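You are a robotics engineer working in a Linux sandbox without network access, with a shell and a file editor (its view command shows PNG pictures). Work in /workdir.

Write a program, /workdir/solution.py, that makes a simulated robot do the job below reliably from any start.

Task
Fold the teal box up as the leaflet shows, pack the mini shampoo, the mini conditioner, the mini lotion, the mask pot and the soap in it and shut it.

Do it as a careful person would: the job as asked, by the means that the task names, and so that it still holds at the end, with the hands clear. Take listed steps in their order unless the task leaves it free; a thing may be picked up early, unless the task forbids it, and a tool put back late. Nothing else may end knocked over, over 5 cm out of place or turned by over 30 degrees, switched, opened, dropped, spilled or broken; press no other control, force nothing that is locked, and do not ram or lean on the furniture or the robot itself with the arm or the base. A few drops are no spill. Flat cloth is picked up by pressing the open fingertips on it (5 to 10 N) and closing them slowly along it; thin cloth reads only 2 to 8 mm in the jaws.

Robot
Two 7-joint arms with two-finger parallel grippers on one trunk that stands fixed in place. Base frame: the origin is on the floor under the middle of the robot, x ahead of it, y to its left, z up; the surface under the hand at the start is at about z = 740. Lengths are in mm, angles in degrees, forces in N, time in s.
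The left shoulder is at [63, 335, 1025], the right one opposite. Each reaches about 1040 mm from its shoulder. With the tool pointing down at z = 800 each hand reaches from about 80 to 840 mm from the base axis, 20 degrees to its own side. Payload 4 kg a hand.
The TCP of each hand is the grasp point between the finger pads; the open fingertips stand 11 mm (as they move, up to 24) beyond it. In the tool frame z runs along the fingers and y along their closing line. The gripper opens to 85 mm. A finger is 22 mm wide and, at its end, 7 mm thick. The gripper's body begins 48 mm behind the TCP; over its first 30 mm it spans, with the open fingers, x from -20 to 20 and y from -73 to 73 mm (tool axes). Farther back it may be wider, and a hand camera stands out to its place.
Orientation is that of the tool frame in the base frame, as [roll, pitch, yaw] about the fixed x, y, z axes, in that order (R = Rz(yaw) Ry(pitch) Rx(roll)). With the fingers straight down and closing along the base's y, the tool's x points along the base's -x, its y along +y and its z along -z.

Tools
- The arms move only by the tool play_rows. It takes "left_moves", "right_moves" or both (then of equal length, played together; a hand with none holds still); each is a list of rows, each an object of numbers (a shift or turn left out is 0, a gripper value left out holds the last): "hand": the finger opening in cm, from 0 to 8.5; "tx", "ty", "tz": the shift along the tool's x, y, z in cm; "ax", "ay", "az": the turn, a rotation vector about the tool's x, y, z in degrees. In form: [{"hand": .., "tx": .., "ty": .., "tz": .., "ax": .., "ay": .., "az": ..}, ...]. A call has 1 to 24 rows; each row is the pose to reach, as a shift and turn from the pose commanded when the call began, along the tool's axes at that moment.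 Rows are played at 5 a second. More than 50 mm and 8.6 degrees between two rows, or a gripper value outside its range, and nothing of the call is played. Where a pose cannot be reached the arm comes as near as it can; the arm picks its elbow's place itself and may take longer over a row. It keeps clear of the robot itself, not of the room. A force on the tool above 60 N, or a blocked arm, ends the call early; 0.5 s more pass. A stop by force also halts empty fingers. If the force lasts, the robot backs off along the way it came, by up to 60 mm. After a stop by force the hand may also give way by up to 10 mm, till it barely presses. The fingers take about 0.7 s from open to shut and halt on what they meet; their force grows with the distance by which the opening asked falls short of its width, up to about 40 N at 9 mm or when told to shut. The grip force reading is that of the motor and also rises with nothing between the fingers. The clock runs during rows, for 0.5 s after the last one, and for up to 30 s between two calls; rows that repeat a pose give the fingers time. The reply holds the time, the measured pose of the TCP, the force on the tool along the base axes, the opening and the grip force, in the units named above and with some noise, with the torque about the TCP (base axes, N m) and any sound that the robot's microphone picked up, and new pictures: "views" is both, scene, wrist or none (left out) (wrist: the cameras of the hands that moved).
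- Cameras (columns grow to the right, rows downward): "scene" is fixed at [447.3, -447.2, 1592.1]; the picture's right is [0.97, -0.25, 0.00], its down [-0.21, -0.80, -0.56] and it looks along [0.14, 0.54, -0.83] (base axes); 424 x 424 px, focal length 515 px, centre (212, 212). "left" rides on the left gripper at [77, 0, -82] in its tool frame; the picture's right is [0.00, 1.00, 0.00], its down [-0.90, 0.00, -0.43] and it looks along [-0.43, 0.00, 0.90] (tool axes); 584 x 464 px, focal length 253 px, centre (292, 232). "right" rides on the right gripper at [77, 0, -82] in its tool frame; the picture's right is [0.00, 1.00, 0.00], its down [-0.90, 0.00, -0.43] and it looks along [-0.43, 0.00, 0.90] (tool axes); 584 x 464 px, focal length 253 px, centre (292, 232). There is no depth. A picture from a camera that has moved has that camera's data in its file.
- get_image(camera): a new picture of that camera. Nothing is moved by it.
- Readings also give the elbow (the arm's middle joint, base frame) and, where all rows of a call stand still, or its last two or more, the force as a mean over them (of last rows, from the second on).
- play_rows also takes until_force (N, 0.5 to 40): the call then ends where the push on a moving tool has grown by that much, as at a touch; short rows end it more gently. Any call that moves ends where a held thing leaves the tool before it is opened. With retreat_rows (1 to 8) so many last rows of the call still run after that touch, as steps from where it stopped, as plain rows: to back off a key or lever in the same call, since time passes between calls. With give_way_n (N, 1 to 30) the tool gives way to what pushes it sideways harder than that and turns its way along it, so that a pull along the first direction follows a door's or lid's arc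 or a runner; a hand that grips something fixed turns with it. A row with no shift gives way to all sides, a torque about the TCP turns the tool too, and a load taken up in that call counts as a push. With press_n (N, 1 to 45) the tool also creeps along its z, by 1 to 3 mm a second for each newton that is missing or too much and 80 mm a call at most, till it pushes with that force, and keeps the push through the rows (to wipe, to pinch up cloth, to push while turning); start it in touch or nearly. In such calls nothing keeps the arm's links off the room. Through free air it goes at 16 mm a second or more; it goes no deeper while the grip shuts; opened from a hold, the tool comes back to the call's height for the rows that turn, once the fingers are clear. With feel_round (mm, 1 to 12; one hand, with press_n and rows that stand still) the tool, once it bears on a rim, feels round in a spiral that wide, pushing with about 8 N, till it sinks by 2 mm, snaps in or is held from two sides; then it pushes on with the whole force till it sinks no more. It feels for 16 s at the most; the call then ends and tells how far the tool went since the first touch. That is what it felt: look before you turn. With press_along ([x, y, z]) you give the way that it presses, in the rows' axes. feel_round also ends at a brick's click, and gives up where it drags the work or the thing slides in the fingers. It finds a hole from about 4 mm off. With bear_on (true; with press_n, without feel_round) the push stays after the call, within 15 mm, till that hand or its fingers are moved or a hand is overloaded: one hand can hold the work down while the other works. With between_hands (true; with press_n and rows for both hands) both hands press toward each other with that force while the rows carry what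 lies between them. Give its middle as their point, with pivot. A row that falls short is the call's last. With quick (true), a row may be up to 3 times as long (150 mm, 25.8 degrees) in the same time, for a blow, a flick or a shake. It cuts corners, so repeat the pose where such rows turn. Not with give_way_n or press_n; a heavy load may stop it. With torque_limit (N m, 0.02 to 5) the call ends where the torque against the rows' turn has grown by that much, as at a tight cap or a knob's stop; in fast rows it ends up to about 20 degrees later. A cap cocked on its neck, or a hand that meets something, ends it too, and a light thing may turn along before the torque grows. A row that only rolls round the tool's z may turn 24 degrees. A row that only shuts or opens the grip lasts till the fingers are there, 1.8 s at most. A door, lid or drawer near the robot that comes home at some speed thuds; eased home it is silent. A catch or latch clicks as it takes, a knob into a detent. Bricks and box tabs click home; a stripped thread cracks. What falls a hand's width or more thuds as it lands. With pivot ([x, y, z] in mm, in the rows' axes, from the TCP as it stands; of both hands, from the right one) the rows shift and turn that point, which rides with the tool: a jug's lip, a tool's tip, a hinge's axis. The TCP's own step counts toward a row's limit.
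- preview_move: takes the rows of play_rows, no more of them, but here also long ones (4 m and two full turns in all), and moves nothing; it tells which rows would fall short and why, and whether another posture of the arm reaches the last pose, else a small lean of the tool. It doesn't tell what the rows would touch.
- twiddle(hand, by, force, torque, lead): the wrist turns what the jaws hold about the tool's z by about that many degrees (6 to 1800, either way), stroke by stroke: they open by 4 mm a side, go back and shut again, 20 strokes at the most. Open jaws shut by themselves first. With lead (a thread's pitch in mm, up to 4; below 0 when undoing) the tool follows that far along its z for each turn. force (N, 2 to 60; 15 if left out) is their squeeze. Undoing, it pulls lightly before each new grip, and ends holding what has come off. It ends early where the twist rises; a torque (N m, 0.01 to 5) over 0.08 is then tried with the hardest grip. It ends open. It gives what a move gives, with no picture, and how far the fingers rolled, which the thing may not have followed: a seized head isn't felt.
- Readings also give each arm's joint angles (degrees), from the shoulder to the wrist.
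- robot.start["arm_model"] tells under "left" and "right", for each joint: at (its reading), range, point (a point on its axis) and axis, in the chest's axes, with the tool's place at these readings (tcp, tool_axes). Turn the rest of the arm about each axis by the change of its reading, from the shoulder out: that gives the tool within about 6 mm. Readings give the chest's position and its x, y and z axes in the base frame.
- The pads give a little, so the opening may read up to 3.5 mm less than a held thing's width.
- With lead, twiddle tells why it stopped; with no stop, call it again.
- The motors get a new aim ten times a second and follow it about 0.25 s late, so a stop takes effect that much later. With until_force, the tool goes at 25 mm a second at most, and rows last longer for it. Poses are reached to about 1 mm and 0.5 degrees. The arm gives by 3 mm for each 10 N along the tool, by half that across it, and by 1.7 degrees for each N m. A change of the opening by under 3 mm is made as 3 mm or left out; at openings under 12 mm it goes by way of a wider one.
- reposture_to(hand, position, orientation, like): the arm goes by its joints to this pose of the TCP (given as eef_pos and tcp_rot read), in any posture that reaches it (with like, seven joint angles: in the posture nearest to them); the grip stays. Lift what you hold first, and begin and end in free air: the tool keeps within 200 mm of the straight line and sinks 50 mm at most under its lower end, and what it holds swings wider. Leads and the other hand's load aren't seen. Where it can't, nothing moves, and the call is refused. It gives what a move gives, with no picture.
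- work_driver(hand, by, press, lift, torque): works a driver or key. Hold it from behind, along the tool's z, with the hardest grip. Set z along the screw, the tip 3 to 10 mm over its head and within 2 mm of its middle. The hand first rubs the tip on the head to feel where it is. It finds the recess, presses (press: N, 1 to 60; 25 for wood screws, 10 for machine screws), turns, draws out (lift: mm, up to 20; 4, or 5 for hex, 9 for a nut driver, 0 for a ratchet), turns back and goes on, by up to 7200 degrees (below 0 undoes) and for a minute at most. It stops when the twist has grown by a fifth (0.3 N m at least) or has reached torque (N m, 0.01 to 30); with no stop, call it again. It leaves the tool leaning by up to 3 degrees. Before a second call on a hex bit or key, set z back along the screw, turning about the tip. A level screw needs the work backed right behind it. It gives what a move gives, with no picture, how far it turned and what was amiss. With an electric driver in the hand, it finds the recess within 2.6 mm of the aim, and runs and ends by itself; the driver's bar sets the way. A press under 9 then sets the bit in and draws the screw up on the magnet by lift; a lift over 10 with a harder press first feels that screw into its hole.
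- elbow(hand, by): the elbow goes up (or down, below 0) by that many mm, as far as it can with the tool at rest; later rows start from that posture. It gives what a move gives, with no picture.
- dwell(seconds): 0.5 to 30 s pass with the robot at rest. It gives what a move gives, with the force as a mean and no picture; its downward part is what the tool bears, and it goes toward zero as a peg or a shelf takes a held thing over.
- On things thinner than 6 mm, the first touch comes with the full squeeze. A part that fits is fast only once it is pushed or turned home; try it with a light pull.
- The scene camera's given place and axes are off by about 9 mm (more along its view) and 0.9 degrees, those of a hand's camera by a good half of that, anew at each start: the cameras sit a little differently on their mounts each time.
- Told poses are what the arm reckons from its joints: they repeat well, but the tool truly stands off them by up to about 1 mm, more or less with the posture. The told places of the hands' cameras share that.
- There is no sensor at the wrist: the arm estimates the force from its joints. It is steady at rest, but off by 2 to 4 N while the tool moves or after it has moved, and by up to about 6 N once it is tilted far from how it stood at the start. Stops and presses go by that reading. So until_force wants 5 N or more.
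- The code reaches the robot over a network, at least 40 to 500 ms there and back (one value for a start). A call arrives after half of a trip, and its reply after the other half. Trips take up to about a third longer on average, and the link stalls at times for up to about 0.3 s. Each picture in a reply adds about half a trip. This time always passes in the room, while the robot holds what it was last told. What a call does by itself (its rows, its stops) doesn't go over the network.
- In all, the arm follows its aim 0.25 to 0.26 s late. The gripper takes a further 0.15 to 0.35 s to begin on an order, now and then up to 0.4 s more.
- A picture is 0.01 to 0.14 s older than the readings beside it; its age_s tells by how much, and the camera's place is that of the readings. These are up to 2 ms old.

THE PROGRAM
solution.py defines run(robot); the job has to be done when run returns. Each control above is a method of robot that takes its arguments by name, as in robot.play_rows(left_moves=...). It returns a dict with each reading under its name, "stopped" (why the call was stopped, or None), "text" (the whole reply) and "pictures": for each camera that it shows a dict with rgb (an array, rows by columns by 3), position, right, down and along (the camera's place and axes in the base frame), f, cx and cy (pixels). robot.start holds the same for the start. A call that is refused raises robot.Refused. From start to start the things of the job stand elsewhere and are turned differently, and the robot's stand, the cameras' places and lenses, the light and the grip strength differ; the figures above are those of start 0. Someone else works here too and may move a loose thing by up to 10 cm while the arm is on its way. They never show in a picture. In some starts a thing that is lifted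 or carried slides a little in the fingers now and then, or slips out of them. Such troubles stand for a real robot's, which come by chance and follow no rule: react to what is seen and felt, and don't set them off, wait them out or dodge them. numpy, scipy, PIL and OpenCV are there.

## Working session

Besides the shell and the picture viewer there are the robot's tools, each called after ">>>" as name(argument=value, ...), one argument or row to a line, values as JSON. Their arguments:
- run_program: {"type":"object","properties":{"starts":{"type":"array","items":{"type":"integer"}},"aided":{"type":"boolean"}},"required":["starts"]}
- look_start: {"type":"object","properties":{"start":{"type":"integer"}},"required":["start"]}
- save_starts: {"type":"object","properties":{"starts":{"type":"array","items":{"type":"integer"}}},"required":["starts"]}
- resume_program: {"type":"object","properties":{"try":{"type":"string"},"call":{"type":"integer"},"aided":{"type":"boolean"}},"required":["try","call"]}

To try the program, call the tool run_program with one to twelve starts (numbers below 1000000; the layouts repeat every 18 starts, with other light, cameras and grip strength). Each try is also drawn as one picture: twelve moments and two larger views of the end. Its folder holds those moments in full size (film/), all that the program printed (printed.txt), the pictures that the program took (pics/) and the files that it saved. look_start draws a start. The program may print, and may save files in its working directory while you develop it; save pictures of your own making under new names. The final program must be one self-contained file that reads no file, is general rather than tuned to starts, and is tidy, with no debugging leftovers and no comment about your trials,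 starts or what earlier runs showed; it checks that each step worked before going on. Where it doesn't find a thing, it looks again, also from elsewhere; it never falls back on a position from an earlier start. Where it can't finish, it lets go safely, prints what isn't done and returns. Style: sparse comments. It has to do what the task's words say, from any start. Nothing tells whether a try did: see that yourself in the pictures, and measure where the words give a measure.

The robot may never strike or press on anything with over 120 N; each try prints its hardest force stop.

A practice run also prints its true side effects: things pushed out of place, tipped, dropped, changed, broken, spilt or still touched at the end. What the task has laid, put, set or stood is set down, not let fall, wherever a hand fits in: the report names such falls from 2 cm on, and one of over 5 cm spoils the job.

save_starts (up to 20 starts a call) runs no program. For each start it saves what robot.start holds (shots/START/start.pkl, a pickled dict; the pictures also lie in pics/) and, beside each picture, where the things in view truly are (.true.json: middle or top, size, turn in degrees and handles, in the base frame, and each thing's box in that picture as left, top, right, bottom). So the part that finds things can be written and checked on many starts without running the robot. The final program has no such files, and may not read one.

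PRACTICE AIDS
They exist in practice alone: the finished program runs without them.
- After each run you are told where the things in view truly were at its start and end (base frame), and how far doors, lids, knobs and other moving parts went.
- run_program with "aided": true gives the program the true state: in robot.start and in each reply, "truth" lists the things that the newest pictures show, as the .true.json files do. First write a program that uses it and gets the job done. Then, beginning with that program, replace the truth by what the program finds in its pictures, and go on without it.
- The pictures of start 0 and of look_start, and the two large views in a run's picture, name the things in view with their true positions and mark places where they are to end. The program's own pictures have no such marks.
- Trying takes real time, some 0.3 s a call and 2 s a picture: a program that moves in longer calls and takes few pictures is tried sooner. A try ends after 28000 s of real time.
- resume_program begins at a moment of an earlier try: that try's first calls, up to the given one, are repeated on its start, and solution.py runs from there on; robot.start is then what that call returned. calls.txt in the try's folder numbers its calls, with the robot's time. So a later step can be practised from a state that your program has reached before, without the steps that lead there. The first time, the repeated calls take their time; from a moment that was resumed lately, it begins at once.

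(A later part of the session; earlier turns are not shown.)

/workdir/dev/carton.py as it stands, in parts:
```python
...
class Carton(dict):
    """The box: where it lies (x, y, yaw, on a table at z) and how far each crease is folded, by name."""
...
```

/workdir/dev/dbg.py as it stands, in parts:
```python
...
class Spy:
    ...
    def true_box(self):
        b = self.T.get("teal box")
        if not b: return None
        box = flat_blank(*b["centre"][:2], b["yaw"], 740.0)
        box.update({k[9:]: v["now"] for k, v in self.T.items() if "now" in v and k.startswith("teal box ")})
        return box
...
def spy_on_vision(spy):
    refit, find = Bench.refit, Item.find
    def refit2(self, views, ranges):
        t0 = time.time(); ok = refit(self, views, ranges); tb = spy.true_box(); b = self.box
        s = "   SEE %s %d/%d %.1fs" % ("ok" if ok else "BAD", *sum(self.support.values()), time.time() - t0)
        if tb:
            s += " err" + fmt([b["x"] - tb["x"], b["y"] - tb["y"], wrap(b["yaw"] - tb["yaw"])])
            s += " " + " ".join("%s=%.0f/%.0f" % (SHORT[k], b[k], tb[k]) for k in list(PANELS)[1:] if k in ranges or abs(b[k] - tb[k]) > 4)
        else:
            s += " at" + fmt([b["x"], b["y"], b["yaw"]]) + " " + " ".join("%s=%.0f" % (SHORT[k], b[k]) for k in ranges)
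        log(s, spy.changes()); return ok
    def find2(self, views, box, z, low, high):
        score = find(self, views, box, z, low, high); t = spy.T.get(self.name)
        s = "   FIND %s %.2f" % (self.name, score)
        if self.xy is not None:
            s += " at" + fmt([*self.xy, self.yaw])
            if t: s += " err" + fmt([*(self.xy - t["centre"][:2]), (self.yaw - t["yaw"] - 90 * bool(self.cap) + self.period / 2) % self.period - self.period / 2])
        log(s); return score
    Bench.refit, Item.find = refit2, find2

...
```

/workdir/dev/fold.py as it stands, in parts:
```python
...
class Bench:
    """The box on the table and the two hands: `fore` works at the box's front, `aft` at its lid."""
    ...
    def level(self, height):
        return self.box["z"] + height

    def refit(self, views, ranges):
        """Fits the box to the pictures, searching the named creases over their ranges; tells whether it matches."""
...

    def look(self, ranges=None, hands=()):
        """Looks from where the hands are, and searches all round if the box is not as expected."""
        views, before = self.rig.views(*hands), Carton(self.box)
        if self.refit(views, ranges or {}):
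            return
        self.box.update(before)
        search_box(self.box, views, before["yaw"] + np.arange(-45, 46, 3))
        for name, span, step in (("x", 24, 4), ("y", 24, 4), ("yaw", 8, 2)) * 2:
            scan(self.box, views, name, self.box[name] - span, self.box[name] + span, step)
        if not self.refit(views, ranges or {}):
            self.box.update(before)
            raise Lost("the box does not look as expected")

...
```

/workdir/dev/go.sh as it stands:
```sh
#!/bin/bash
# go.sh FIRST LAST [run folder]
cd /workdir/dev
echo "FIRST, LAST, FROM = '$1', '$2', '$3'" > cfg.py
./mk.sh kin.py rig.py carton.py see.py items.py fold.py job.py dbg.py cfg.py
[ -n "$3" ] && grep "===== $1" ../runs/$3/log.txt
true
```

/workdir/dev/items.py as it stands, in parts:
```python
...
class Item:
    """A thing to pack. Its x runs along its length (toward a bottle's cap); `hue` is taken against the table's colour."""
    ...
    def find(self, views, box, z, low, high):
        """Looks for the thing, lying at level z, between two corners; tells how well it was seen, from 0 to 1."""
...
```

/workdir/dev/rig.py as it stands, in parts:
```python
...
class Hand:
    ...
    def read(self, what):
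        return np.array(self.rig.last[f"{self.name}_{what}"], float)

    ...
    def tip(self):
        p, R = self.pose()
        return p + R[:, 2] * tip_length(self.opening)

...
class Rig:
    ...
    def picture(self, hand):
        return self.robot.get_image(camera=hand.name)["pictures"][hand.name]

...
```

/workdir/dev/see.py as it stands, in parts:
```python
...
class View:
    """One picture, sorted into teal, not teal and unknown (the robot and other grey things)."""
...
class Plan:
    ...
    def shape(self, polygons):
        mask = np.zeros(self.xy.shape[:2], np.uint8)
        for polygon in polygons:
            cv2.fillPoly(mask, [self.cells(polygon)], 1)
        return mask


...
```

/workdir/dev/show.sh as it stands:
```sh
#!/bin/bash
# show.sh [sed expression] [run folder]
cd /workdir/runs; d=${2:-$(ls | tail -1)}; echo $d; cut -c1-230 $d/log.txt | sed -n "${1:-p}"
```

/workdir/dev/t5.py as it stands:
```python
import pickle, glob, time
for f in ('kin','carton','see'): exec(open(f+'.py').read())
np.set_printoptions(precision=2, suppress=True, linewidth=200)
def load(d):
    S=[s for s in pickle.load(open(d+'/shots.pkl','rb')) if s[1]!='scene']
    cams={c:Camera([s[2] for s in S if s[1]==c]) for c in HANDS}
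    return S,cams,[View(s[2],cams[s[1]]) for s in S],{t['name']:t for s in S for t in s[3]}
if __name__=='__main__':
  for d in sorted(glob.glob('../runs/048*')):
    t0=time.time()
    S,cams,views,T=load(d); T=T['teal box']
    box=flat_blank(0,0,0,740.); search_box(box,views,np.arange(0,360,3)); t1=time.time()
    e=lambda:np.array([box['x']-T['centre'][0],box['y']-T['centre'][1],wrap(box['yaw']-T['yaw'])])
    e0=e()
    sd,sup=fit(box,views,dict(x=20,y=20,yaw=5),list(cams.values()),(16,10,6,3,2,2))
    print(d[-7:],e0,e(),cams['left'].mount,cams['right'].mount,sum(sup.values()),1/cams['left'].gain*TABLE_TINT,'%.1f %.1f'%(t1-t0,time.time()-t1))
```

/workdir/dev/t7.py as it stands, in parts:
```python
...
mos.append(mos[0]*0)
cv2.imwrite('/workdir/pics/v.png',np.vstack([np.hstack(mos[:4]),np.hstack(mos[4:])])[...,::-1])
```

>>> run_program(
  starts=[8],
  aided=true,
)

```text
start 8: the program ran to its end; ended at 100 s after 74 calls; force stops 0; side effects: gift pack is still touched; picture: runs/050_start8/film.png
truly, at the start (base frame, mm): teal box middle [466.0, 74.0, 741.0], turned 177.0 degrees; mini shampoo middle [488.0, 313.0, 750.0], turned 100.0 degrees; teal box inside top [466.0, 72.0, 743.0], turned 177.0 degrees; mini conditioner middle [642.0, 406.0, 750.0], turned 118.0 degrees; mini lotion middle [642.0, -330.0, 750.0], turned 2.0 degrees; mask pot middle [451.0, 391.0, 751.0], turned 144.0 degrees; soap middle [347.0, -370.0, 750.0], turned -76.0 degrees; teal box left lid wing middle [587.0, -135.0, 741.0], turned to 0.0 degrees (shut 90.0, open 0.0); teal box lid middle [456.0, -125.0, 741.0], turned to 0.0 degrees (shut 90.0, open 0.0); teal box lid flap middle [451.0, -218.0, 741.0], turned to 0.0 degrees (shut 90.0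, open 0.0); teal box inner wall middle [474.0, 233.0, 741.0], turned to -0.0 degrees (shut 90.0, open 0.0); teal box back wall middle [461.0, -29.0, 741.0], turned to -0.0 degrees (shut 90.0, open 0.0); teal box left back ear middle [603.0, -35.0, 741.0], turned to 0.0 degrees (shut 90.0, open 0.0); teal box wall top middle [473.0, 205.0, 741.0], turned to -0.0 degrees (shut 90.0, open 0.0); teal box front wall middle [471.0, 176.0, 741.0], turned to -0.0 degrees (shut 90.0, open 0.0); teal box right front ear middle [329.0, 183.0, 741.0], turned to -0.0 degrees (shut 90.0, open 0.0)
truly, at the end (base frame, mm): teal box middle [457.0, 65.0, 741.0], turned 179.0 degrees; mini shampoo middle [550.0, 330.0, 750.0], turned 99.0 degrees; teal box inside top [457.0, 63.0, 743.0], turned 179.0 degrees; mini conditioner middle [642.0, 406.0, 750.0], turned 118.0 degrees; mini lotion middle [642.0, -330.0, 750.0], turned 2.0 degrees; mask pot middle [451.0, 391.0, 751.0], turned 144.0 degrees; teal box back wall middle [455.0, -37.0, 741.0], turned to 0.1 degrees (shut 90.0, open 0.0); teal box front wall middle [459.0, 167.0, 742.0], turned to 0.0 degrees (shut 90.0, open 0.0); teal box right side middle [315.0, 68.0, 741.0], turned to 0.1 degrees (shut 90.0, open 0.0); teal box wall top middle [460.0, 196.0, 742.0], turned to -0.0 degrees (shut 90.0, open 0.0); teal box left side middle [599.0, 62.0, 741.0], turned to 0.1 degrees (shut 90.0, open 0.0); teal box right back ear middle [313.0, -34.0, 741.0], turned to 0.1 degrees (shut 90.0, open 0.0); teal box left back ear middle [597.0, -40.0, 741.0], turned to 0.1 degrees (shut 90.0, open 0.0); teal box inner wall middle [460.0, 224.0, 742.0], turned to -0.0 degrees (shut 90.0, open 0.0); teal box right front ear middle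 [317.0, 170.0, 742.0], turned to 0.0 degrees (shut 90.0, open 0.0); teal box left front ear middle [601.0, 164.0, 742.0], turned to 0.0 degrees (shut 90.0, open 0.0)
truly, parts that move: teal box left lid wing turns from 90 (shut) to 0 (open) degrees: 0 at the start, 0 to 0.1 on the way, 0.1 at the end; teal box lid turns from 90 (shut) to 0 (open) degrees: 0 at the start, 0 to 0 on the way, -0 at the end; teal box lid flap turns from 90 (shut) to 0 (open) degrees: 0 at the start, 0 to 0.1 on the way, 0.1 at the end; teal box inner wall turns from 90 (shut) to 0 (open) degrees: -0 at the start, -0 to -0 on the way, -0 at the end; teal box back wall turns from 90 (shut) to 0 (open) degrees: -0 at the start, -0 to 0.1 on the way, 0.1 at the end; teal box left back ear turns from 90 (shut) to 0 (open) degrees: 0 at the start, 0 to 0.1 on the way, 0.1 at the end; teal box wall top turns from 90 (shut) to 0 (open) degrees: -0 at the start, -0 to -0 on the way, -0 at the end; teal box front wall turns from 90 (shut) to 0 (open) degrees: -0 at the start, -0 to -0 on the way, 0 at the end
```

```bash
cd /workdir/dev; ./show.sh '12,$p'
```

```text
050_start8
25 t28 take_posture>reposture:205 l(470,290,220) 
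26 t31 survey>together:1121 L(470,330,220) R(470,-330,220) 
   FIND mini shampoo 0.92 at(487,314,191) err(-1,1,1)
   FIND mini conditioner 1.05 at(644,409,208) err(2,3,0)
   FIND mini lotion 1.02 at(640,-331,92) err(-2,-1,0)
   FIND mask pot 0.55 at(450,393,0) err(-1,2,0)
   FIND soap 0.97 at(346,-369,105) err(-1,1,1)
   box (465,76,177) edge 227.0 goal (452,65,180)
===== make_room after call 26
27 t40 rest>travel:199 R(4,416,220) 
28 t42 approach>travel:199 L(-17,-242,100)g70 
   FIND mini shampoo 1.11 at(486,313,189) err(-2,0,-1)
30 t43 pick>travel:199 L(-16,-241,100)g54 
31 t44 travel>settle:162 L(-18,-240,100)g54 
32 t45 park>pick:1234 L(-19,-240,34)g54 
33 t47 pick>touch:210 L(-18,-240,7)g54 
34 t49 park>pick:1236 L(-18,-240,5)g34 
35 t50 clear_way>park:1266 L(-17,-240,35)g34 shampoo(487,312,781,0)
36 t52 clear_way>park:1267 L(-78,-262,20)g34 shampoo(549,331,766,0)
37 t53 set_down>touch:210 L(-79,-262,7)g34 shampoo(550,331,752,0)
38 t54 park>set_down:1251 L(-79,-262,8)g43 
39 t56 park>set_down:1252 L(-79,-262,101)g43 
40 t58 slide>travel:199 L(0,-29,100) 
41 t60 slide>travel:199 R(0,225,100) 
   SEE ok 216/246 0.1s err(-0,2,-0)  
44 t62 make_room>slide:1323 L(0,-30,15) R(-0,224,14) 
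45 t64 make_room>slide:1323 L(0,-30,3)F(0,-1,6) R(-1,225,3)F(0,1,10) 
46 t66 make_room>slide:1323 L(13,-19,3)F(-3,-2,7) R(0,233,3)F(-0,-4,8) x=460 y=67
47 t68 make_room>slide:1323 L(14,-19,140) R(1,236,140) 
   SEE ok 276/306 0.1s err(-0,2,0)  
50 t70 slide>travel:199 L(0,-30,100) 
51 t71 slide>travel:199 R(-1,224,99) 
   SEE ok 211/245 0.1s err(0,2,0)  
54 t72 make_room>slide:1323 L(0,-30,15) R(0,225,14) 
55 t74 make_room>slide:1323 L(-0,-30,3)F(2,-2,7) R(-1,225,3)F(-1,2,9) 
56 t77 make_room>slide:1323 L(6,-26,3)F(-2,-2,5) R(-1,227,3)F(0,-2,8) x=457 y=65 yaw=179
57 t79 make_room>slide:1323 L(7,-26,141) R(1,229,140) 
   SEE ok 280/311 0.1s err(-1,2,-0)  
60 t83 withdraw>travel:199 L(-0,-190,130) 
61 t86 withdraw>travel:199 R(0,210,130) 
===== sides after call 61
62 t87 withdraw>travel:199 L(-0,-190,130) 
63 t89 hold>travel:199 R(-1,-1,22) 
64 t90 sides>hold:813 R(-0,-0,9)F(0,1,7) 
65 t91 hold>bear:215 R(-0,-1,8)F(7,10,41) 
66 t92 hold>bear:220 R(-0,-0,8)F(2,2,40) 
67 t93 hold>bear:220 R(-0,-1,8)F(-0,0,41) 
68 t96 sides:901 L(150,-130,120) r(-0,-1,8)F(0,0,41) 
69 t98 inspect>travel:199 L(149,-1,120) r(-0,-1,8)F(0,-0,41) 
   SEE BAD 105/191 0.1s err(0,3,-0)  
   SEE BAD 39/257 0.1s err(2,115,-0)  
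===== FAILED 71   File "solution.py", line 860, in fold_flap
    self.inspect(hand, spot)
    ~~~~~~~~~~~~^^^^^^^^^^^^
  File "solution.py", line 855, in inspect
    self.look(ranges)
    ~~~~~~~~~^^^^^^^^
  File "solution.py", line 800, in look
    raise Lost("the box does not look as expected")
<run_path>.Lost: the box does not look as expected

END x=457 y=65 yaw=179 z=740
```

```bash
cd /workdir/runs/050_start8; ls pics | tail -12; cat > /workdir/dev/mos.py <<'EOF'
import sys, cv2, numpy as np, glob
d=sys.argv[1]; ims=[]
for n in sys.argv[2:]:
    f=glob.glob(f'/workdir/runs/{d}/pics/{int(n):03d}_*.png') or glob.glob(f'/workdir/runs/{d}/pics/{int(n):03d}_*.jpg')
    im=cv2.imread(f[0]); im=cv2.resize(im,(int(im.shape[1]*464/im.shape[0]),464)); cv2.putText(im,f[0].split('/')[-1],(4,16),0,.5,(0,255,255)); ims.append(np.pad(im,((0,0),(0,584-im.shape[1]),(0,0))))
while len(ims)%2: ims.append(ims[0]*0)
cv2.imwrite('/workdir/pics/v.png',np.vstack([np.hstack(ims[i:i+2]) for i in range(0,len(ims),2)]))
EOF
tail -8 calls.txt
```

```text
071_right.json
071_right.png
085_left.json
085_left.png
086_right.json
086_right.png
087_left.json
087_left.png
088_right.json
088_right.png
089_scene.json
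089_scene.png
67 93.4 s play_rows
68 95.8 s play_rows
69 97.9 s play_rows
70 98.0 s get_image
71 98.2 s get_image
72 99.4 s get_image
73 99.5 s get_image
74 99.7 s get_image
```

```bash
cd /workdir/dev; python3 mos.py 050_start8 85 86
```

```text
(no output)
```

View /workdir/pics/v.png

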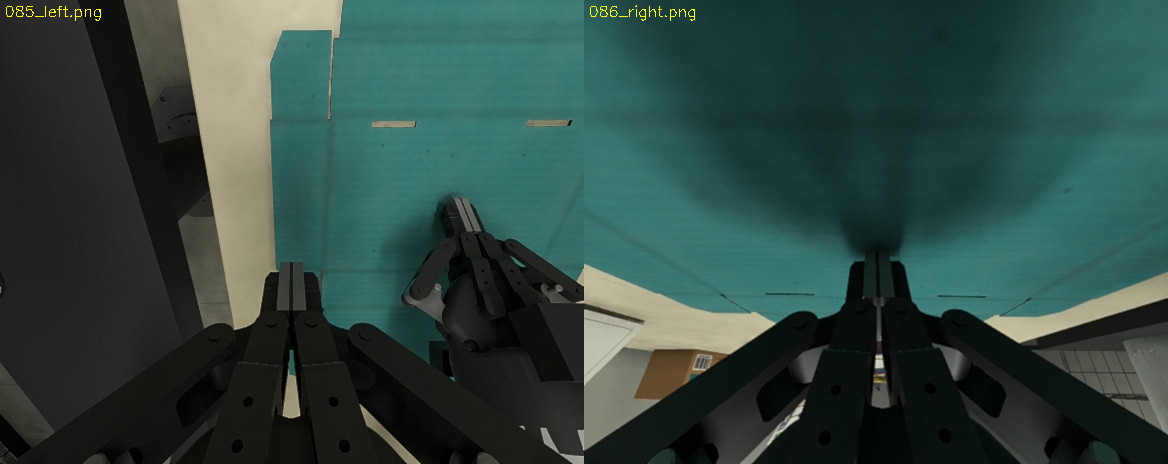

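```bash
cd /workdir/dev; df -h /workdir | tail -1; python3 - <<'EOF'
s=open('fold.py').read()
s=s.replace('''    def look(self, ranges=None, hands=()):
        """Looks from where the hands are, and searches all round if the box is not as expected."""
        views, before = self.rig.views(*hands), Carton(self.box)
''','''    def look(self, ranges=None):
        """Looks from the hands that are up, and searches all round if the box is not as expected."""
        views, before = self.rig.views(*(hand for hand in self.rig.hands if hand.tip()[2] > self.level(65))), Carton(self.box)
''')
open('fold.py','w').write(s)
s=open('dbg.py').read()
s=s.replace('''        t0 = time.time(); ok = refit(self, views, ranges);''','''        keep("refit", views, dict(self.box), ranges)
        t0 = time.time(); ok = refit(self, views, ranges);''')
s=s.replace('''        score = find(self, views, box, z, low, high);''','''        if len(views) < 3: keep("find", views, dict(box), (self.name, z, low, high))
        score = find(self, views, box, z, low, high);''')
s=s.replace('''    refit, find = Bench.refit, Item.find
''','''    refit, find, init = Bench.refit, Item.find, View.__init__
    os.makedirs("looks", exist_ok=True)
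    def init2(self, picture, camera):
        init(self, picture, camera); self.picture = picture
    View.__init__ = init2
    def keep(kind, views, box, what):
        pics = [({**v.picture, "rgb": cv2.imencode(".jpg", np.asarray(v.picture["rgb"]), [cv2.IMWRITE_JPEG_QUALITY, 97, cv2.IMWRITE_JPEG_SAMPLING_FACTOR, cv2.IMWRITE_JPEG_SAMPLING_FACTOR_444])[1]}, vars(v.camera)) for v in views]
        tb = spy.true_box(); path = "looks/%04d_%s.pkl" % (spy.count, kind)
        if not os.path.exists(path): pickle.dump(dict(pics=pics, box=box, what=what, true=tb and dict(tb), T=spy.T), open(path, "wb"))
''')
s=s.replace('''s = "   SEE %s''','''s = "   %d" % spy.count + " SEE %s''').replace('''s = "   FIND %s''','''s = "   %d" % spy.count + " FIND %s''')
open('dbg.py','w').write(s)
EOF
./go.sh sides front_wall 050_start8
```

```text
/dev/vda        252G  2.0G   80G   3% /
===== sides after call 61
```

>>> resume_program(
  try="050_start8",
  call=61,
  aided=true,
)

```text
start 8: the program ran to its end; ended at 387 s after 167 calls; force stops 0; side effects: gift pack is still touched; picture: runs/051_start8/film.png
truly, at the start (base frame, mm): teal box middle [466.0, 74.0, 741.0], turned 177.0 degrees; mini shampoo middle [488.0, 313.0, 750.0], turned 100.0 degrees; teal box inside top [466.0, 72.0, 743.0], turned 177.0 degrees; mini conditioner middle [642.0, 406.0, 750.0], turned 118.0 degrees; mini lotion middle [642.0, -330.0, 750.0], turned 2.0 degrees; mask pot middle [451.0, 391.0, 751.0], turned 144.0 degrees; soap middle [347.0, -370.0, 750.0], turned -76.0 degrees; teal box left lid wing middle [587.0, -135.0, 741.0], turned to 0.0 degrees (shut 90.0, open 0.0); teal box lid middle [456.0, -125.0, 741.0], turned to 0.0 degrees (shut 90.0, open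 0.0); teal box lid flap middle [451.0, -218.0, 741.0], turned to 0.0 degrees (shut 90.0, open 0.0); teal box inner wall middle [474.0, 233.0, 741.0], turned to -0.0 degrees (shut 90.0, open 0.0); teal box back wall middle [461.0, -29.0, 741.0], turned to -0.0 degrees (shut 90.0, open 0.0); teal box left back ear middle [603.0, -35.0, 741.0], turned to 0.0 degrees (shut 90.0, open 0.0); teal box wall top middle [473.0, 205.0, 741.0], turned to -0.0 degrees (shut 90.0, open 0.0); teal box front wall middle [471.0, 176.0, 741.0], turned to -0.0 degrees (shut 90.0, open 0.0); teal box right front ear middle [329.0, 183.0, 741.0], turned to -0.0 degrees (shut 90.0, open 0.0)
truly, at the end (base frame, mm): teal box middle [455.0, 64.0, 741.0], turned 179.0 degrees; mini shampoo middle [550.0, 330.0, 750.0], turned 99.0 degrees; teal box inside top [455.0, 63.0, 743.0], turned 179.0 degrees; mini conditioner middle [642.0, 406.0, 750.0], turned 118.0 degrees; mini lotion middle [642.0, -330.0, 750.0], turned 2.0 degrees; mask pot middle [451.0, 391.0, 751.0], turned 144.0 degrees; soap middle [347.0, -370.0, 750.0], turned -76.0 degrees; teal box back wall middle [453.0, -38.0, 741.0], turned to 0.2 degrees (shut 90.0, open 0.0); teal box left back ear middle [542.0, -11.0, 768.0], turned to 88.6 degrees (shut 90.0, open 0.0); teal box right back ear middle [365.0, -10.0, 768.0], turned to 85.4 degrees (shut 90.0, open 0.0); teal box inner wall middle [456.0, 165.0, 805.0], turned to 76.5 degrees (shut 90.0, open 0.0); teal box right side middle [338.0, 66.0, 767.0], turned to 88.7 degrees (shut 90.0, open 0.0); teal box left side middle [572.0, 63.0, 767.0], turned to 88.3 degrees (shut 90.0, open 0.0); teal box front wall middle [456.0, 158.0, 760.0], turned to 47.6 degrees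 (shut 90.0, open 0.0); teal box wall top middle [456.0, 178.0, 782.0], turned to 1.3 degrees (shut 90.0, open 0.0); teal box left front ear middle [544.0, 135.0, 768.0], turned to 91.7 degrees (shut 90.0, open 0.0)
truly, parts that move: teal box left lid wing turns from 90 (shut) to 0 (open) degrees: 0 at the start, 0 to 0.1 on the way, 0.1 at the end; teal box lid turns from 90 (shut) to 0 (open) degrees: 0 at the start, -0.1 to 0 on the way, -0.1 at the end; teal box lid flap turns from 90 (shut) to 0 (open) degrees: 0 at the start, 0 to 0.1 on the way, 0 at the end; teal box inner wall turns from 90 (shut) to 0 (open) degrees: -0 at the start, -0 to 135.2 on the way, 76.5 at the end; teal box back wall turns from 90 (shut) to 0 (open) degrees: -0 at the start, -0 to 0.3 on the way, 0.2 at the end; teal box left back ear turns from 90 (shut) to 0 (open) degrees: 0 at the start, -50.9 to 155.5 on the way, 88.6 at the end; teal box wall top turns from 90 (shut) to 0 (open) degrees: -0 at the start, -0 to 9.4 on the way, 1.3 at the end; teal box front wall turns from 90 (shut) to 0 (open) degrees: -0 at the start, -0.2 to 87.9 on the way, 47.6 at the end
```

```bash
cd /workdir/dev; ./show.sh
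```

```text
051_start8
===== sides after call 61
62 t87 withdraw>travel:199 L(-0,-190,130) x=457 y=65 yaw=179 z=740
63 t89 hold>travel:199 R(-1,-1,22) 
64 t90 sides>hold:813 R(-0,-0,9)F(0,2,8) 
65 t92 hold>bear:215 R(-0,-0,8)F(7,9,41) 
66 t92 hold>bear:220 R(-0,-0,8)F(2,3,40) 
67 t94 hold>bear:220 R(-0,-0,8)F(-0,-0,41) 
68 t96 sides:901 L(150,-130,120) r(-0,-0,8)F(-0,-0,41) 
69 t97 inspect>travel:199 L(149,-0,120) r(-0,-0,8)F(-0,-1,40) 
   70 SEE ok 48/49 0.1s err(-0,2,-0)  
71 t99 fold_flap>bear:215 R(0,-0,8)F(1,0,44) 
72 t100 fold_flap>bear:220 R(0,-0,9)F(-5,-1,41) 
73 t101 fold_flap>bear:220 R(0,-0,9)F(-5,0,44) 
74 t102 fold_flap>bear:220 R(0,-0,9)F(-7,0,42) 
75 t103 fold_flap>prise:830 L(183,-0,12) r(0,-0,9)F(-7,1,42) 
76 t105 fold_flap>prise:831 L(174,0,0)F(6,-0,8) r(0,-0,9)F(-7,0,42) 
77 t106 fold_flap>prise:833 L(171,0,0)F(24,2,10) r(0,-0,9)F(-7,0,42) 
78 t110 fold_flap>prise:835 L(145,-1,42)F(18,-2,16) r(-1,-0,8)F(-9,-0,42) rs=57 x=460
79 t111 fold_flap>prise:836 L(179,-0,36) r(-1,-0,8)F(-8,0,42) rs=25
80 t113 inspect>travel:199 L(150,1,120) r(-1,-0,8)F(-9,0,43) 
   81 SEE ok 37/51 0.2s err(-0,2,0) rs=24/25 
82 t114 fold_flap>bear:215 R(1,0,8)F(-9,-1,39) 
83 t115 fold_flap>bear:220 R(1,0,8)F(-5,2,41) 
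84 t116 fold_flap>bear:220 R(1,-0,8)F(-3,0,41) 
85 t118 fold_flap>bend:845 L(186,-20,4) r(1,-0,8)F(-3,1,41) 
86 t123 fold_flap>bend:846 L(94,-20,21)F(17,-1,15) r(1,-0,8)F(-4,0,41) rs=145 rbe=-19 rfe=-19
87 t126 fold_flap>bend:847 l(93,-20,18)F(13,-0,9) r(1,0,8)F(-4,0,40) rs=150 rbe=-40 rfe=-40
88 t129 fold_flap>bend:848 L(155,-20,31) r(1,0,8)F(-3,0,41) rs=84 rbe=-16 rfe=-16
89 t130 inspect>travel:199 L(150,0,120) r(1,0,8)F(-3,1,41) 
   90 SEE ok 48/74 0.4s err(2,5,1) rs=83/84 rbe=-0/-16 rfe=-28/-16 
91 t133 fold_flap>bend:845 L(147,-20,33) r(4,2,8)F(-3,0,41) 
92 t135 fold_flap>bend:846 L(92,-19,19)F(19,-2,17) r(4,2,8)F(-4,0,40) rs=150 rbe=-38 rfe=-38
93 t139 fold_flap>bend:847 l(89,-19,15)F(14,0,8) r(3,2,8)F(-4,0,41) rs=159 rbe=-71 rfe=-71
94 t142 fold_flap>bend:848 L(154,-20,32) r(3,2,8)F(-3,1,41) rs=92 rbe=-37 rfe=-37
95 t143 inspect>travel:199 L(150,-0,119) r(3,2,8)F(-3,1,41) 
   96 SEE ok 88/93 0.3s err(2,2,1) rs=91/92 rbe=-20/-37 rfe=-36/-37 
97 t145 sides:903 L(150,-130,120) r(3,0,8)F(-4,1,41) 
98 t148 sides:901 L(-150,-130,120) r(4,0,8)F(-4,0,41) 
99 t149 inspect>travel:199 L(-149,1,119) r(4,0,8)F(-3,-0,40) 
100 t151 travel>settle:162 L(-151,0,119) r(4,0,8)F(-3,0,41) 
   101 SEE ok 48/49 0.1s err(0,3,0) rbe=-20/-37 
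102 t152 fold_flap>bear:215 R(2,1,8)F(-4,0,44) 
103 t154 fold_flap>bear:220 R(2,1,8)F(1,3,45) 
104 t155 fold_flap>bear:220 R(2,1,8)F(3,2,44) 
105 t156 fold_flap>prise:830 L(-183,-0,11) r(2,1,8)F(3,1,44) 
106 t158 fold_flap>prise:831 L(-175,0,-0) r(2,1,8)F(3,1,44) 
107 t159 fold_flap>prise:833 L(-170,-0,3)F(-20,1,-2) r(2,0,8)F(3,2,45) ls=3
108 t162 fold_flap>prise:835 L(-125,-1,50)F(-6,-2,16) r(4,0,8)F(4,2,44) ls=82 x=458
109 t165 fold_flap>prise:836 L(-159,1,36) r(4,0,8)F(4,2,44) ls=39
110 t167 inspect>travel:199 L(-150,-1,119) r(4,0,8)F(4,2,44) 
111 t168 travel>settle:162 L(-151,-0,120) r(4,0,8)F(4,2,44) 
   112 SEE ok 35/46 0.1s err(1,3,-0) rbe=-20/-37 ls=38/39 
113 t169 fold_flap>bear:215 R(2,0,8)F(3,0,40) 
114 t170 fold_flap>bear:220 R(2,0,8)F(1,-0,39) 
115 t172 fold_flap>bend:845 L(-180,-20,14) r(2,0,8)F(1,-0,39) 
116 t177 fold_flap>bend:846 L(-96,-20,23)F(-11,-0,6) r(2,0,8)F(1,-0,40) ls=141 lbe=-10 lfe=-10
117 t180 fold_flap>bend:847 l(-94,-20,22)F(-10,-0,5) r(2,0,8)F(1,-0,40) ls=143 lbe=-19 lfe=-19
118 t184 fold_flap>bend:848 L(-155,-20,33) r(2,0,8)F(1,-0,39) ls=81 lbe=-6 lfe=-6
119 t185 inspect>travel:199 L(-149,0,120) r(2,0,8)F(1,0,40) 
   120 SEE ok 81/90 0.3s err(-0,2,-1) rbe=-20/-37 ls=81/81 lbe=-8/-6 lfe=-5/-6 
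121 t187 fold_flap>bend:845 L(-148,-20,33) r(1,-1,8)F(1,-0,39) 
122 t190 fold_flap>bend:846 L(-93,-19,22)F(-10,-1,10) r(1,-1,8)F(1,-0,40) ls=144 lbe=-19 lfe=-19
123 t194 fold_flap>bend:847 l(-92,-19,21)F(-9,-1,8) r(1,-1,8)F(1,-0,40) ls=147 lbe=-28 lfe=-28
124 t196 fold_flap>bend:848 L(-153,-21,31) r(1,-1,8)F(1,0,40) ls=86 lbe=-12 lfe=-12
125 t198 inspect>travel:199 L(-151,-0,120) r(1,-1,8)F(1,-0,39) 
   126 SEE ok 63/66 0.3s err(-2,1,-1) rbe=-20/-37 ls=84/86 lbe=-12/-12 lfe=-10/-12 
127 t200 fold_flap>bend:845 L(-146,-20,33) r(-0,-2,8)F(1,0,40) 
128 t203 fold_flap>bend:846 L(-92,-19,21)F(-11,-1,11) r(-0,-2,8)F(1,-0,39) ls=147 lbe=-27 lfe=-27
129 t207 fold_flap>bend:847 l(-90,-19,18)F(-9,-1,7) r(-0,-2,8)F(1,0,40) ls=153 lbe=-51 lfe=-51
130 t209 fold_flap>bend:848 L(-152,-21,32) r(-0,-2,8)F(1,0,40) ls=89 lbe=-23 lfe=-23
131 t211 inspect>travel:199 L(-149,-0,120) r(-0,-2,8)F(1,-0,39) 
   132 SEE ok 79/84 0.4s err(-1,4,-1) rbe=-20/-37 ls=88/89 lbe=-16/-23 lfe=-23/-23 
133 t214 sides:903 L(-150,-130,119) r(1,1,8)F(1,-0,39) 
134 t215 withdraw>travel:199 L(1,-190,128) r(1,1,8)F(1,0,39) 
135 t216 travel>settle:162 L(-1,-190,130) r(1,1,8)F(1,0,40) 
136 t217 sides>let_go:819 R(4,6,22) x=456 y=63
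137 t220 withdraw>travel:199 R(0,210,131) 
===== ears after call 137
138 t222 hold>travel:199 L(1,-23,23) 
139 t223 travel>settle:162 L(-2,-22,22) 
140 t224 travel>settle:162 L(2,-22,21) 
141 t225 travel>settle:162 L(0,-22,22) 
142 t226 ears>hold:813 L(-1,-23,9) 
143 t227 hold>bear:215 L(-0,-23,8)F(7,-5,43) 
144 t228 hold>bear:220 L(-0,-23,8)F(2,-1,41) 
145 t229 hold>bear:220 L(-0,-23,8)F(1,1,41) 
146 t232 inspect>travel:199 l(-0,-23,8)F(1,1,41) R(110,61,130) 
   147 SEE ok 116/121 0.2s err(0,1,-1) rbe=-36/-37 lbe=-16/-23 
148 t234 ears>fold_ear:885 l(-1,-27,8)F(1,1,40) R(165,84,10) 
149 t239 ears>fold_ear:886 l(-1,-27,8)F(1,1,40) R(82,36,10) rs=88 rbe=155
150 t243 ears>fold_ear:887 l(-1,-27,8)F(0,1,41) 
151 t246 ears>fold_ear:888 l(-1,-27,8)F(0,1,40) R(79,107,10) rs=85 rbe=86
152 t248 inspect>travel:199 l(-1,-27,8)F(1,2,40) R(110,60,130) 
   153 SEE ok 82/114 0.3s err(-0,1,-1) rs=91/85 rbe=85/86 lbe=-16/-23 
154 t249 ears:913 l(-1,-27,8)F(0,1,41) R(110,130,130) 
155 t251 inspect>travel:199 l(-1,-27,8)F(0,1,40) R(-110,60,129) 
   156 SEE ok 128/148 0.2s err(-1,1,-0) lbe=-23/-23 
157 t254 ears>fold_ear:885 l(-3,-27,8)F(0,1,41) R(-163,93,8) 
158 t259 ears>fold_ear:886 l(-3,-27,8)F(0,1,41) R(-82,34,10) ls=87 lbe=156
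159 t262 ears>fold_ear:887 l(-3,-27,8)F(0,1,41) 
160 t265 ears>fold_ear:888 l(-3,-27,8)F(0,1,41) R(-79,107,9) ls=83 lbe=89
161 t266 inspect>travel:199 l(-3,-27,8)F(0,1,40) R(-110,60,130) 
   162 SEE ok 104/133 0.2s err(-2,2,-0) ls=89/83 lbe=88/89 
163 t268 ears:913 l(-4,-26,8)F(0,1,41) R(-110,130,129) 
164 t269 withdraw>travel:199 l(-4,-26,8)F(0,1,40) R(-1,210,130) 
165 t270 ears>let_go:819 L(0,-28,23) x=454 y=65
166 t273 withdraw>travel:199 L(-1,-190,131) 
167 t273 travel>settle:162 L(-0,-189,129) 
168 t276 hold>travel:199 R(0,22,21) 
169 t277 ears>hold:813 R(0,22,9)F(-1,1,7) 
170 t278 hold>bear:215 R(-0,22,8)F(6,9,42) 
171 t279 hold>bear:220 R(-0,22,8)F(1,3,40) 
172 t280 hold>bear:220 R(-0,22,8)F(0,1,41) 
173 t282 inspect>travel:199 L(109,-60,129) r(-0,22,8)F(1,1,41) 
174 t283 travel>settle:162 L(110,-60,130) r(-0,22,8)F(0,1,41) 
   175 SEE ok 97/122 0.2s err(1,2,-0) rfe=-39/-37 ls=88/83 
176 t286 ears>fold_ear:885 L(169,-82,9) r(1,23,8)F(1,1,41) 
177 t291 ears>fold_ear:886 L(84,-35,10) r(1,23,8)F(0,1,41) rs=92 rfe=159
178 t295 ears>fold_ear:887 r(1,23,8)F(1,1,41) 
179 t297 ears>fold_ear:888 L(82,-108,10) r(1,23,8)F(0,1,41) rs=89 rfe=87
180 t299 inspect>travel:199 L(110,-60,130) r(1,23,8)F(1,1,41) 
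   181 SEE ok 110/132 0.3s err(2,2,-0) rfe=88/87 
182 t300 ears:913 L(110,-130,130) r(1,23,8)F(0,1,42) 
183 t303 inspect>travel:199 L(-110,-60,130) r(1,23,8)F(0,1,41) 
   184 SEE ok 105/138 0.2s err(1,2,-0) lfe=-25/-23 
185 t306 ears>fold_ear:885 L(-165,-93,9) r(0,23,8)F(0,1,41) 
186 t311 ears>fold_ear:886 L(-84,-35,11) r(0,23,8)F(0,1,41) ls=92 lfe=161
187 t314 ears>fold_ear:887 r(0,23,8)F(0,1,41) 
188 t317 ears>fold_ear:888 L(-81,-108,9) r(0,23,8)F(0,1,41) ls=88 lfe=92
189 t318 inspect>travel:199 L(-110,-59,130) r(0,23,8)F(0,0,41) 
   190 SEE ok 122/153 0.3s err(-0,2,-0) lfe=93/92 
191 t321 ears:913 L(-111,-130,130) r(-1,23,8)F(-1,-0,41) 
===== front_wall after call 191
192 t324 crease_inner_wall>travel:199 L(39,-149,120) r(-1,23,8)F(-1,0,42) 
193 t325 travel>settle:162 L(40,-150,120) r(-1,23,8)F(-1,-0,41) 
   194 SEE ok 97/113 0.1s err(-1,2,-0)  
195 t327 crease_inner_wall>bear:215 R(-1,23,8)F(-0,1,45) 
196 t328 crease_inner_wall>bear:220 R(-1,23,8)F(1,5,44) 
197 t329 crease_inner_wall>bear:220 R(-1,23,8)F(1,7,44) 
198 t331 crease_inner_wall>curl:922 L(0,-204,12) r(-1,23,8)F(1,7,44) 
199 t332 crease_inner_wall>curl:923 L(-0,-195,0)F(0,-3,4) r(-1,23,8)F(1,7,44) 
200 t334 crease_inner_wall>curl:924 L(0,-186,0)F(-2,-27,6) r(-1,23,8)F(1,8,44) 
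201 t340 crease_inner_wall>curl:928 L(1,-140,48)F(7,-5,23) r(-1,24,8)F(0,8,43) wt=4 iw=83
202 t340 crease_inner_wall>curl:928 L(1,-136,48)F(6,-3,20) r(-1,24,8)F(0,8,44) iw=89
203 t342 crease_inner_wall>curl:929 L(1,-185,37) r(-1,24,8)F(1,9,45) wt=1 iw=43
204 t343 inspect>travel:199 L(39,-150,121) r(-1,24,8)F(1,8,44) 
   205 SEE ok 95/110 0.2s err(-1,1,0) iw=42/43 
206 t346 crease_inner_wall>bend:845 L(-0,-194,18) r(-1,22,8)F(1,8,44) 
207 t349 crease_inner_wall>bend:846 L(-1,-112,24)F(1,-5,2) r(-1,22,8)F(1,8,44) fw=3 wt=9 iw=135
208 t353 crease_inner_wall>bend:847 r(-1,22,8)F(1,8,44) 
209 t355 crease_inner_wall>bend:848 L(-1,-177,29) r(-1,22,8)F(0,8,44) fw=0 wt=1 iw=76
210 t357 inspect>travel:199 L(40,-150,120) r(-1,22,8)F(1,8,44) 
   211 SEE ok 92/104 0.2s err(-1,1,0) iw=78/76 
212 t361 front_wall>travel:199 L(0,-110,150) r(-2,22,8)F(0,7,44) 
213 t362 front_wall>curl:922 L(-1,-164,12) r(-2,22,9)F(0,8,44) 
214 t364 front_wall>curl:923 L(-2,-155,0)F(2,-5,5) r(-1,22,8)F(0,7,44) iw=83
215 t366 front_wall>curl:924 L(-1,-147,0)F(1,-23,8) r(-1,22,8)F(0,8,44) iw=94
216 t371 front_wall>curl:928 L(-0,-106,37) r(-1,22,8)F(0,8,44) fw=72 iw=77
217 t373 front_wall>curl:929 L(-1,-154,36) r(-1,22,8)F(0,8,44) fw=33
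218 t374 inspect>travel:199 L(1,-110,150) r(-1,22,8)F(0,7,43) 
   219 SEE ok 144/150 0.3s err(-0,1,0) fw=34/33 iw=79/77 
220 t377 front_wall:966 L(0,-155,31) r(0,21,8)F(0,8,44) 
221 t379 front_wall:967 L(1,-91,32) r(0,22,8)F(0,8,44) fw=88 rfe=89
222 t383 front_wall:968 r(0,21,8)F(0,7,44) 
223 t384 front_wall:969 L(1,-149,32) r(0,21,8)F(-0,7,44) fw=48
224 t386 inspect>travel:199 L(-0,-110,150) r(0,21,8)F(0,7,43) 
   225 SEE ok 110/112 0.3s err(-1,5,0) fw=51/48 iw=77/76 
===== DONE 225 385.7
END fw=48 iw=76 rs=89 rbe=85 rfe=89 ls=88 lbe=89 lfe=92 x=455 y=64 yaw=179 z=740
```

```bash
cd /workdir/dev; python3 t5.py; ./go.sh roll back_wall 051_start8; ls ../runs/051_start8/*.pkl
```

```text
_start0 [-2.  0. -1.] [-0.26  0.3   0.09] [-0.3  -0.13  0.08  0.59  0.19 -4.96] [ 0.03 -0.08  0.39 -3.89  2.78  0.07] [2053. 2133.] [196. 187. 155.] 0.6 0.8
start11 [-3.  0.  0.] [ 0.23  0.34 -0.49] [ 0.2   0.22  0.65  1.04 -2.78 -4.15] [-0.07 -0.37  0.16  3.    1.04 -5.84] [1924. 2070.] [174. 164. 137.] 0.6 0.7
start12 [-2.  0.  1.] [0.21 1.83 0.3 ] [-0.02  0.51  0.05  1.5  -1.8  -9.93] [-0.24 -0.47  0.06 -0.51  1.22 -1.22] [1929. 2052.] [171. 161. 134.] 0.4 0.7
start14 [5. 2. 1.] [0.95 0.38 0.36] [-0.08 -0.42  0.14 -3.66 -5.58  4.45] [ 0.56 -0.29 -0.3   1.21  1.55 -0.3 ] [1934. 2028.] [169. 155. 127.] 0.5 0.8
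start16 [-1.  4.  0.] [ 0.58 -1.24  0.06] [ -0.39  -0.02  -0.28   2.06   2.38 -12.29] [ 0.06 -0.05 -0.54 -3.6  -3.6   4.69] [2236. 2307.] [250. 234. 197.] 0.5 0.7
start17 [-2. -2.  1.] [-1.76  0.62  0.14] [-0.33  0.01 -0.22 -0.33  2.65 -5.65] [-0.25 -0.27 -0.32  1.14  1.7  -1.54] [2068. 2167.] [189. 183. 168.] 0.5 0.8
_start3 [-3. -1.  2.] [-0.3   0.16  0.47] [-0.36 -0.35 -0.43  1.32  1.64 -8.76] [-0.38 -0.2   0.15 -0.41  1.01 -4.11] [2170. 2273.] [155. 140. 109.] 0.5 0.8
../runs/051_start8/state_ears.pkl
../runs/051_start8/state_front_wall.pkl
../runs/051_start8/state_roll.pkl
../runs/051_start8/state_sides.pkl
```

>>> resume_program(
  try="051_start8",
  call=225,
  aided=true,
)

```text
start 8: the program ran to its end; ended at 431 s after 34 calls; force stops 0; side effects: gift pack front is still touched; gift pack inner is still touched; picture: runs/052_start8/film.png
truly, at the start (base frame, mm): teal box middle [466.0, 74.0, 741.0], turned 177.0 degrees; mini shampoo middle [488.0, 313.0, 750.0], turned 100.0 degrees; teal box inside top [466.0, 72.0, 743.0], turned 177.0 degrees; mini conditioner middle [642.0, 406.0, 750.0], turned 118.0 degrees; mini lotion middle [642.0, -330.0, 750.0], turned 2.0 degrees; mask pot middle [451.0, 391.0, 751.0], turned 144.0 degrees; soap middle [347.0, -370.0, 750.0], turned -76.0 degrees; teal box left lid wing middle [587.0, -135.0, 741.0], turned to 0.0 degrees (shut 90.0, open 0.0); teal box lid middle [456.0, -125.0, 741.0], turned to 0.0 degrees (shut 90.0, open 0.0); teal box lid flap middle [451.0, -218.0, 741.0], turned to 0.0 degrees (shut 90.0, open 0.0); teal box inner wall middle [474.0, 233.0, 741.0], turned to -0.0 degrees (shut 90.0, open 0.0); teal box back wall middle [461.0, -29.0, 741.0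], turned to -0.0 degrees (shut 90.0, open 0.0); teal box left back ear middle [603.0, -35.0, 741.0], turned to 0.0 degrees (shut 90.0, open 0.0); teal box wall top middle [473.0, 205.0, 741.0], turned to -0.0 degrees (shut 90.0, open 0.0); teal box front wall middle [471.0, 176.0, 741.0], turned to -0.0 degrees (shut 90.0, open 0.0); teal box right front ear middle [329.0, 183.0, 741.0], turned to -0.0 degrees (shut 90.0, open 0.0)
truly, at the end (base frame, mm): teal box middle [528.0, 89.0, 857.0], turned -92.0 degrees; mini shampoo middle [550.0, 330.0, 750.0], turned 99.0 degrees; teal box inside top [530.0, 88.0, 859.0], turned -92.0 degrees; mini conditioner middle [642.0, 406.0, 750.0], turned 118.0 degrees; mini lotion middle [642.0, -330.0, 750.0], turned 2.0 degrees; mask pot middle [451.0, 391.0, 751.0], turned 144.0 degrees; soap middle [347.0, -370.0, 750.0], turned -76.0 degrees; teal box left front ear middle [457.0, 162.0, 913.0], turned to 90.0 degrees (shut 90.0, open 0.0); teal box inner wall middle [457.0, 80.0, 884.0], turned to 120.4 degrees (shut 90.0, open 0.0); teal box front wall middle [451.0, 82.0, 880.0], turned to 90.5 degrees (shut 90.0, open 0.0); teal box wall top middle [454.0, 71.0, 905.0], turned to 59.1 degrees (shut 90.0, open 0.0); teal box left side middle [531.0, 186.0, 926.0], turned to 90.5 degrees (shut 90.0, open 0.0); teal box left back ear middle [604.0, 158.0, 915.0], turned to 88.2 degrees (shut 90.0, open 0.0); teal box back wall middle [630.0, 84.0, 862.0], turned to 9.3 degrees (shut 90.0, open 0.0); teal box right side middle [525.0, -28.0, 836.0], turned to 90.8 degrees (shut 90.0, open 0.0); teal box right back ear middle [601.0, -4.0, 847.0], turned to 85.4 degrees (shut 90.0, open 0.0)
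truly, parts that move: teal box left lid wing turns from 90 (shut) to 0 (open) degrees: 0 at the start, 0 to 0.1 on the way, 0 at the end; teal box lid turns from 90 (shut) to 0 (open) degrees: 0 at the start, -0.1 to 1.5 on the way, 1.5 at the end; teal box lid flap turns from 90 (shut) to 0 (open) degrees: 0 at the start, 0 to 0.1 on the way, 0 at the end; teal box inner wall turns from 90 (shut) to 0 (open) degrees: -0 at the start, -0 to 138.4 on the way, 120.4 at the end; teal box back wall turns from 90 (shut) to 0 (open) degrees: -0 at the start, -0.5 to 9.5 on the way, 9.3 at the end; teal box left back ear turns from 90 (shut) to 0 (open) degrees: 0 at the start, -50.9 to 155.5 on the way, 88.2 at the end; teal box wall top turns from 90 (shut) to 0 (open) degrees: -0 at the start, -0 to 63.4 on the way, 59.1 at the end; teal box front wall turns from 90 (shut) to 0 (open) degrees: -0 at the start, -0.2 to 90.6 on the way, 90.5 at the end
```

```bash
cd /workdir/dev; ./show.sh
```

```text
052_start8
===== roll after call 225
226 t387 roll>bear:215 R(-1,25,8)F(-1,5,36) fw=48 iw=76 rs=89 rbe=85 rfe=89 ls=88 lbe=89 lfe=92 x=455 y=64 yaw=179 z=740
227 t388 roll>bear:220 R(-1,25,9)F(-2,3,35) 
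228 t392 roll>travel:199 L(-60,-149,89)g44 r(-1,25,9)F(-2,2,36) 
229 t394 roll:986 L(-60,-114,66)g44 r(-1,25,9)F(-2,3,35) 
230 t395 roll:989 L(-60,-105,59)g44 r(-1,25,9)F(-2,3,35) iw=79
231 t396 roll:989 L(-60,-93,57)g44 r(-1,25,9)F(-2,3,35) fw=55 wt=2 iw=84
232 t397 roll:989 L(-60,-84,54)g44 r(-1,25,9)F(-2,2,35) fw=60 iw=90
233 t398 roll:989 L(-60,-72,56)g45 r(-1,25,9)F(-2,3,35) fw=69 iw=87
234 t399 roll:989 L(-60,-62,51)g45 r(-1,25,9)F(-2,2,35) fw=79 iw=93
235 t400 roll:989 L(-59,-59,47)g44 r(-1,25,9)F(-2,3,35) fw=82 wt=4 iw=101
236 t402 roll:989 L(-59,-60,44)g42 r(-1,25,9)F(-2,3,35) STOP:stopped in row 3 (left hand): the held thing left the tool; the comman iw=109
237 t403 roll:989 L(-60,-60,32)g34 r(-1,25,9)F(-2,2,35) fw=87 wt=6 iw=127 lfe=89
238 t404 roll:989 L(-60,-62,21)g31 r(-1,25,9)F(-2,2,35) fw=90 wt=8 iw=138
239 t406 roll:989 L(-61,-61,16)F(1,3,8)g26 r(-1,25,9)F(-2,2,35) wt=14
240 t407 roll:989 L(-61,-63,13)F(2,4,7)g22 r(-1,25,9)F(-3,2,35) wt=24 iw=135 ls=90
241 t409 roll:990 L(-61,-66,11)F(-0,6,1)g18 r(-1,25,9)F(-3,2,35) wt=35 iw=131 rs=90
242 t411 roll>let_go:819 R(5,28,25) wt=47 iw=127 y=69
243 t411 roll:992 L(-61,-74,9)F(3,-4,9)g10 wt=54 iw=124
244 t413 seat>travel:199 l(-61,-74,8)F(3,-4,9)g9 R(71,-20,86) wt=58 iw=121
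245 t415 roll>seat:1009 l(-61,-74,8)F(2,-4,8)g9 R(72,-70,60) 
246 t418 roll>seat:1010 l(-61,-74,8)F(0,-6,6)g10 R(71,-73,56)F(8,13,45) wt=63 iw=117 tilt=2
247 t419 roll>seat:1011 l(-61,-74,8)F(1,-4,7)g9 R(71,-71,69) tilt=0
248 t420 roll:994 L(-60,-73,11)g41 fw=86 wt=42 iw=101 y=79 yaw=-180
249 t422 roll:995 L(-60,-73,100)g41 wt=39 iw=104 bw=2 x=464 y=86 yaw=174 tilt=22
250 t424 roll>travel:199 R(0,120,130) l=2
251 t427 locked>travel:199 L(-1,-69,149)g10 fw=90 wt=59 iw=120 bw=10 x=528 y=89 yaw=-92
   253 SEE BAD 17/351 0.1s err(-76,-14,-87) wt=90/59 iw=90/120 bw=0/10 
===== lid_flaps after call 253
254 t429 lid_flaps>travel:199 R(-0,330,121) 
   256 SEE BAD 10/233 0.1s err(-75,-7,-84) wt=90/59 iw=90/120 bw=0/9 
   256 SEE BAD 10/361 0.1s err(110,-1,-146) wt=90/59 iw=90/120 bw=0/9 
===== FAILED 256   File "solution.py", line 1594, in run
    getattr(job, step)()
    ~~~~~~~~~~~~~~~~~~^^
  File "solution.py", line 1029, in lid_flaps
    self.look()
    ~~~~~~~~~^^
  File "solution.py", line 800, in look
    raise Lost("the box does not look as expected")
<run_path>.Lost: the box does not look as expected

END fw=90 wt=59 iw=120 bw=9 l=2 rs=91 rbe=85 rfe=90 ls=90 lbe=88 lfe=90 x=528 y=89 yaw=-92 z=740 tilt=23
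```

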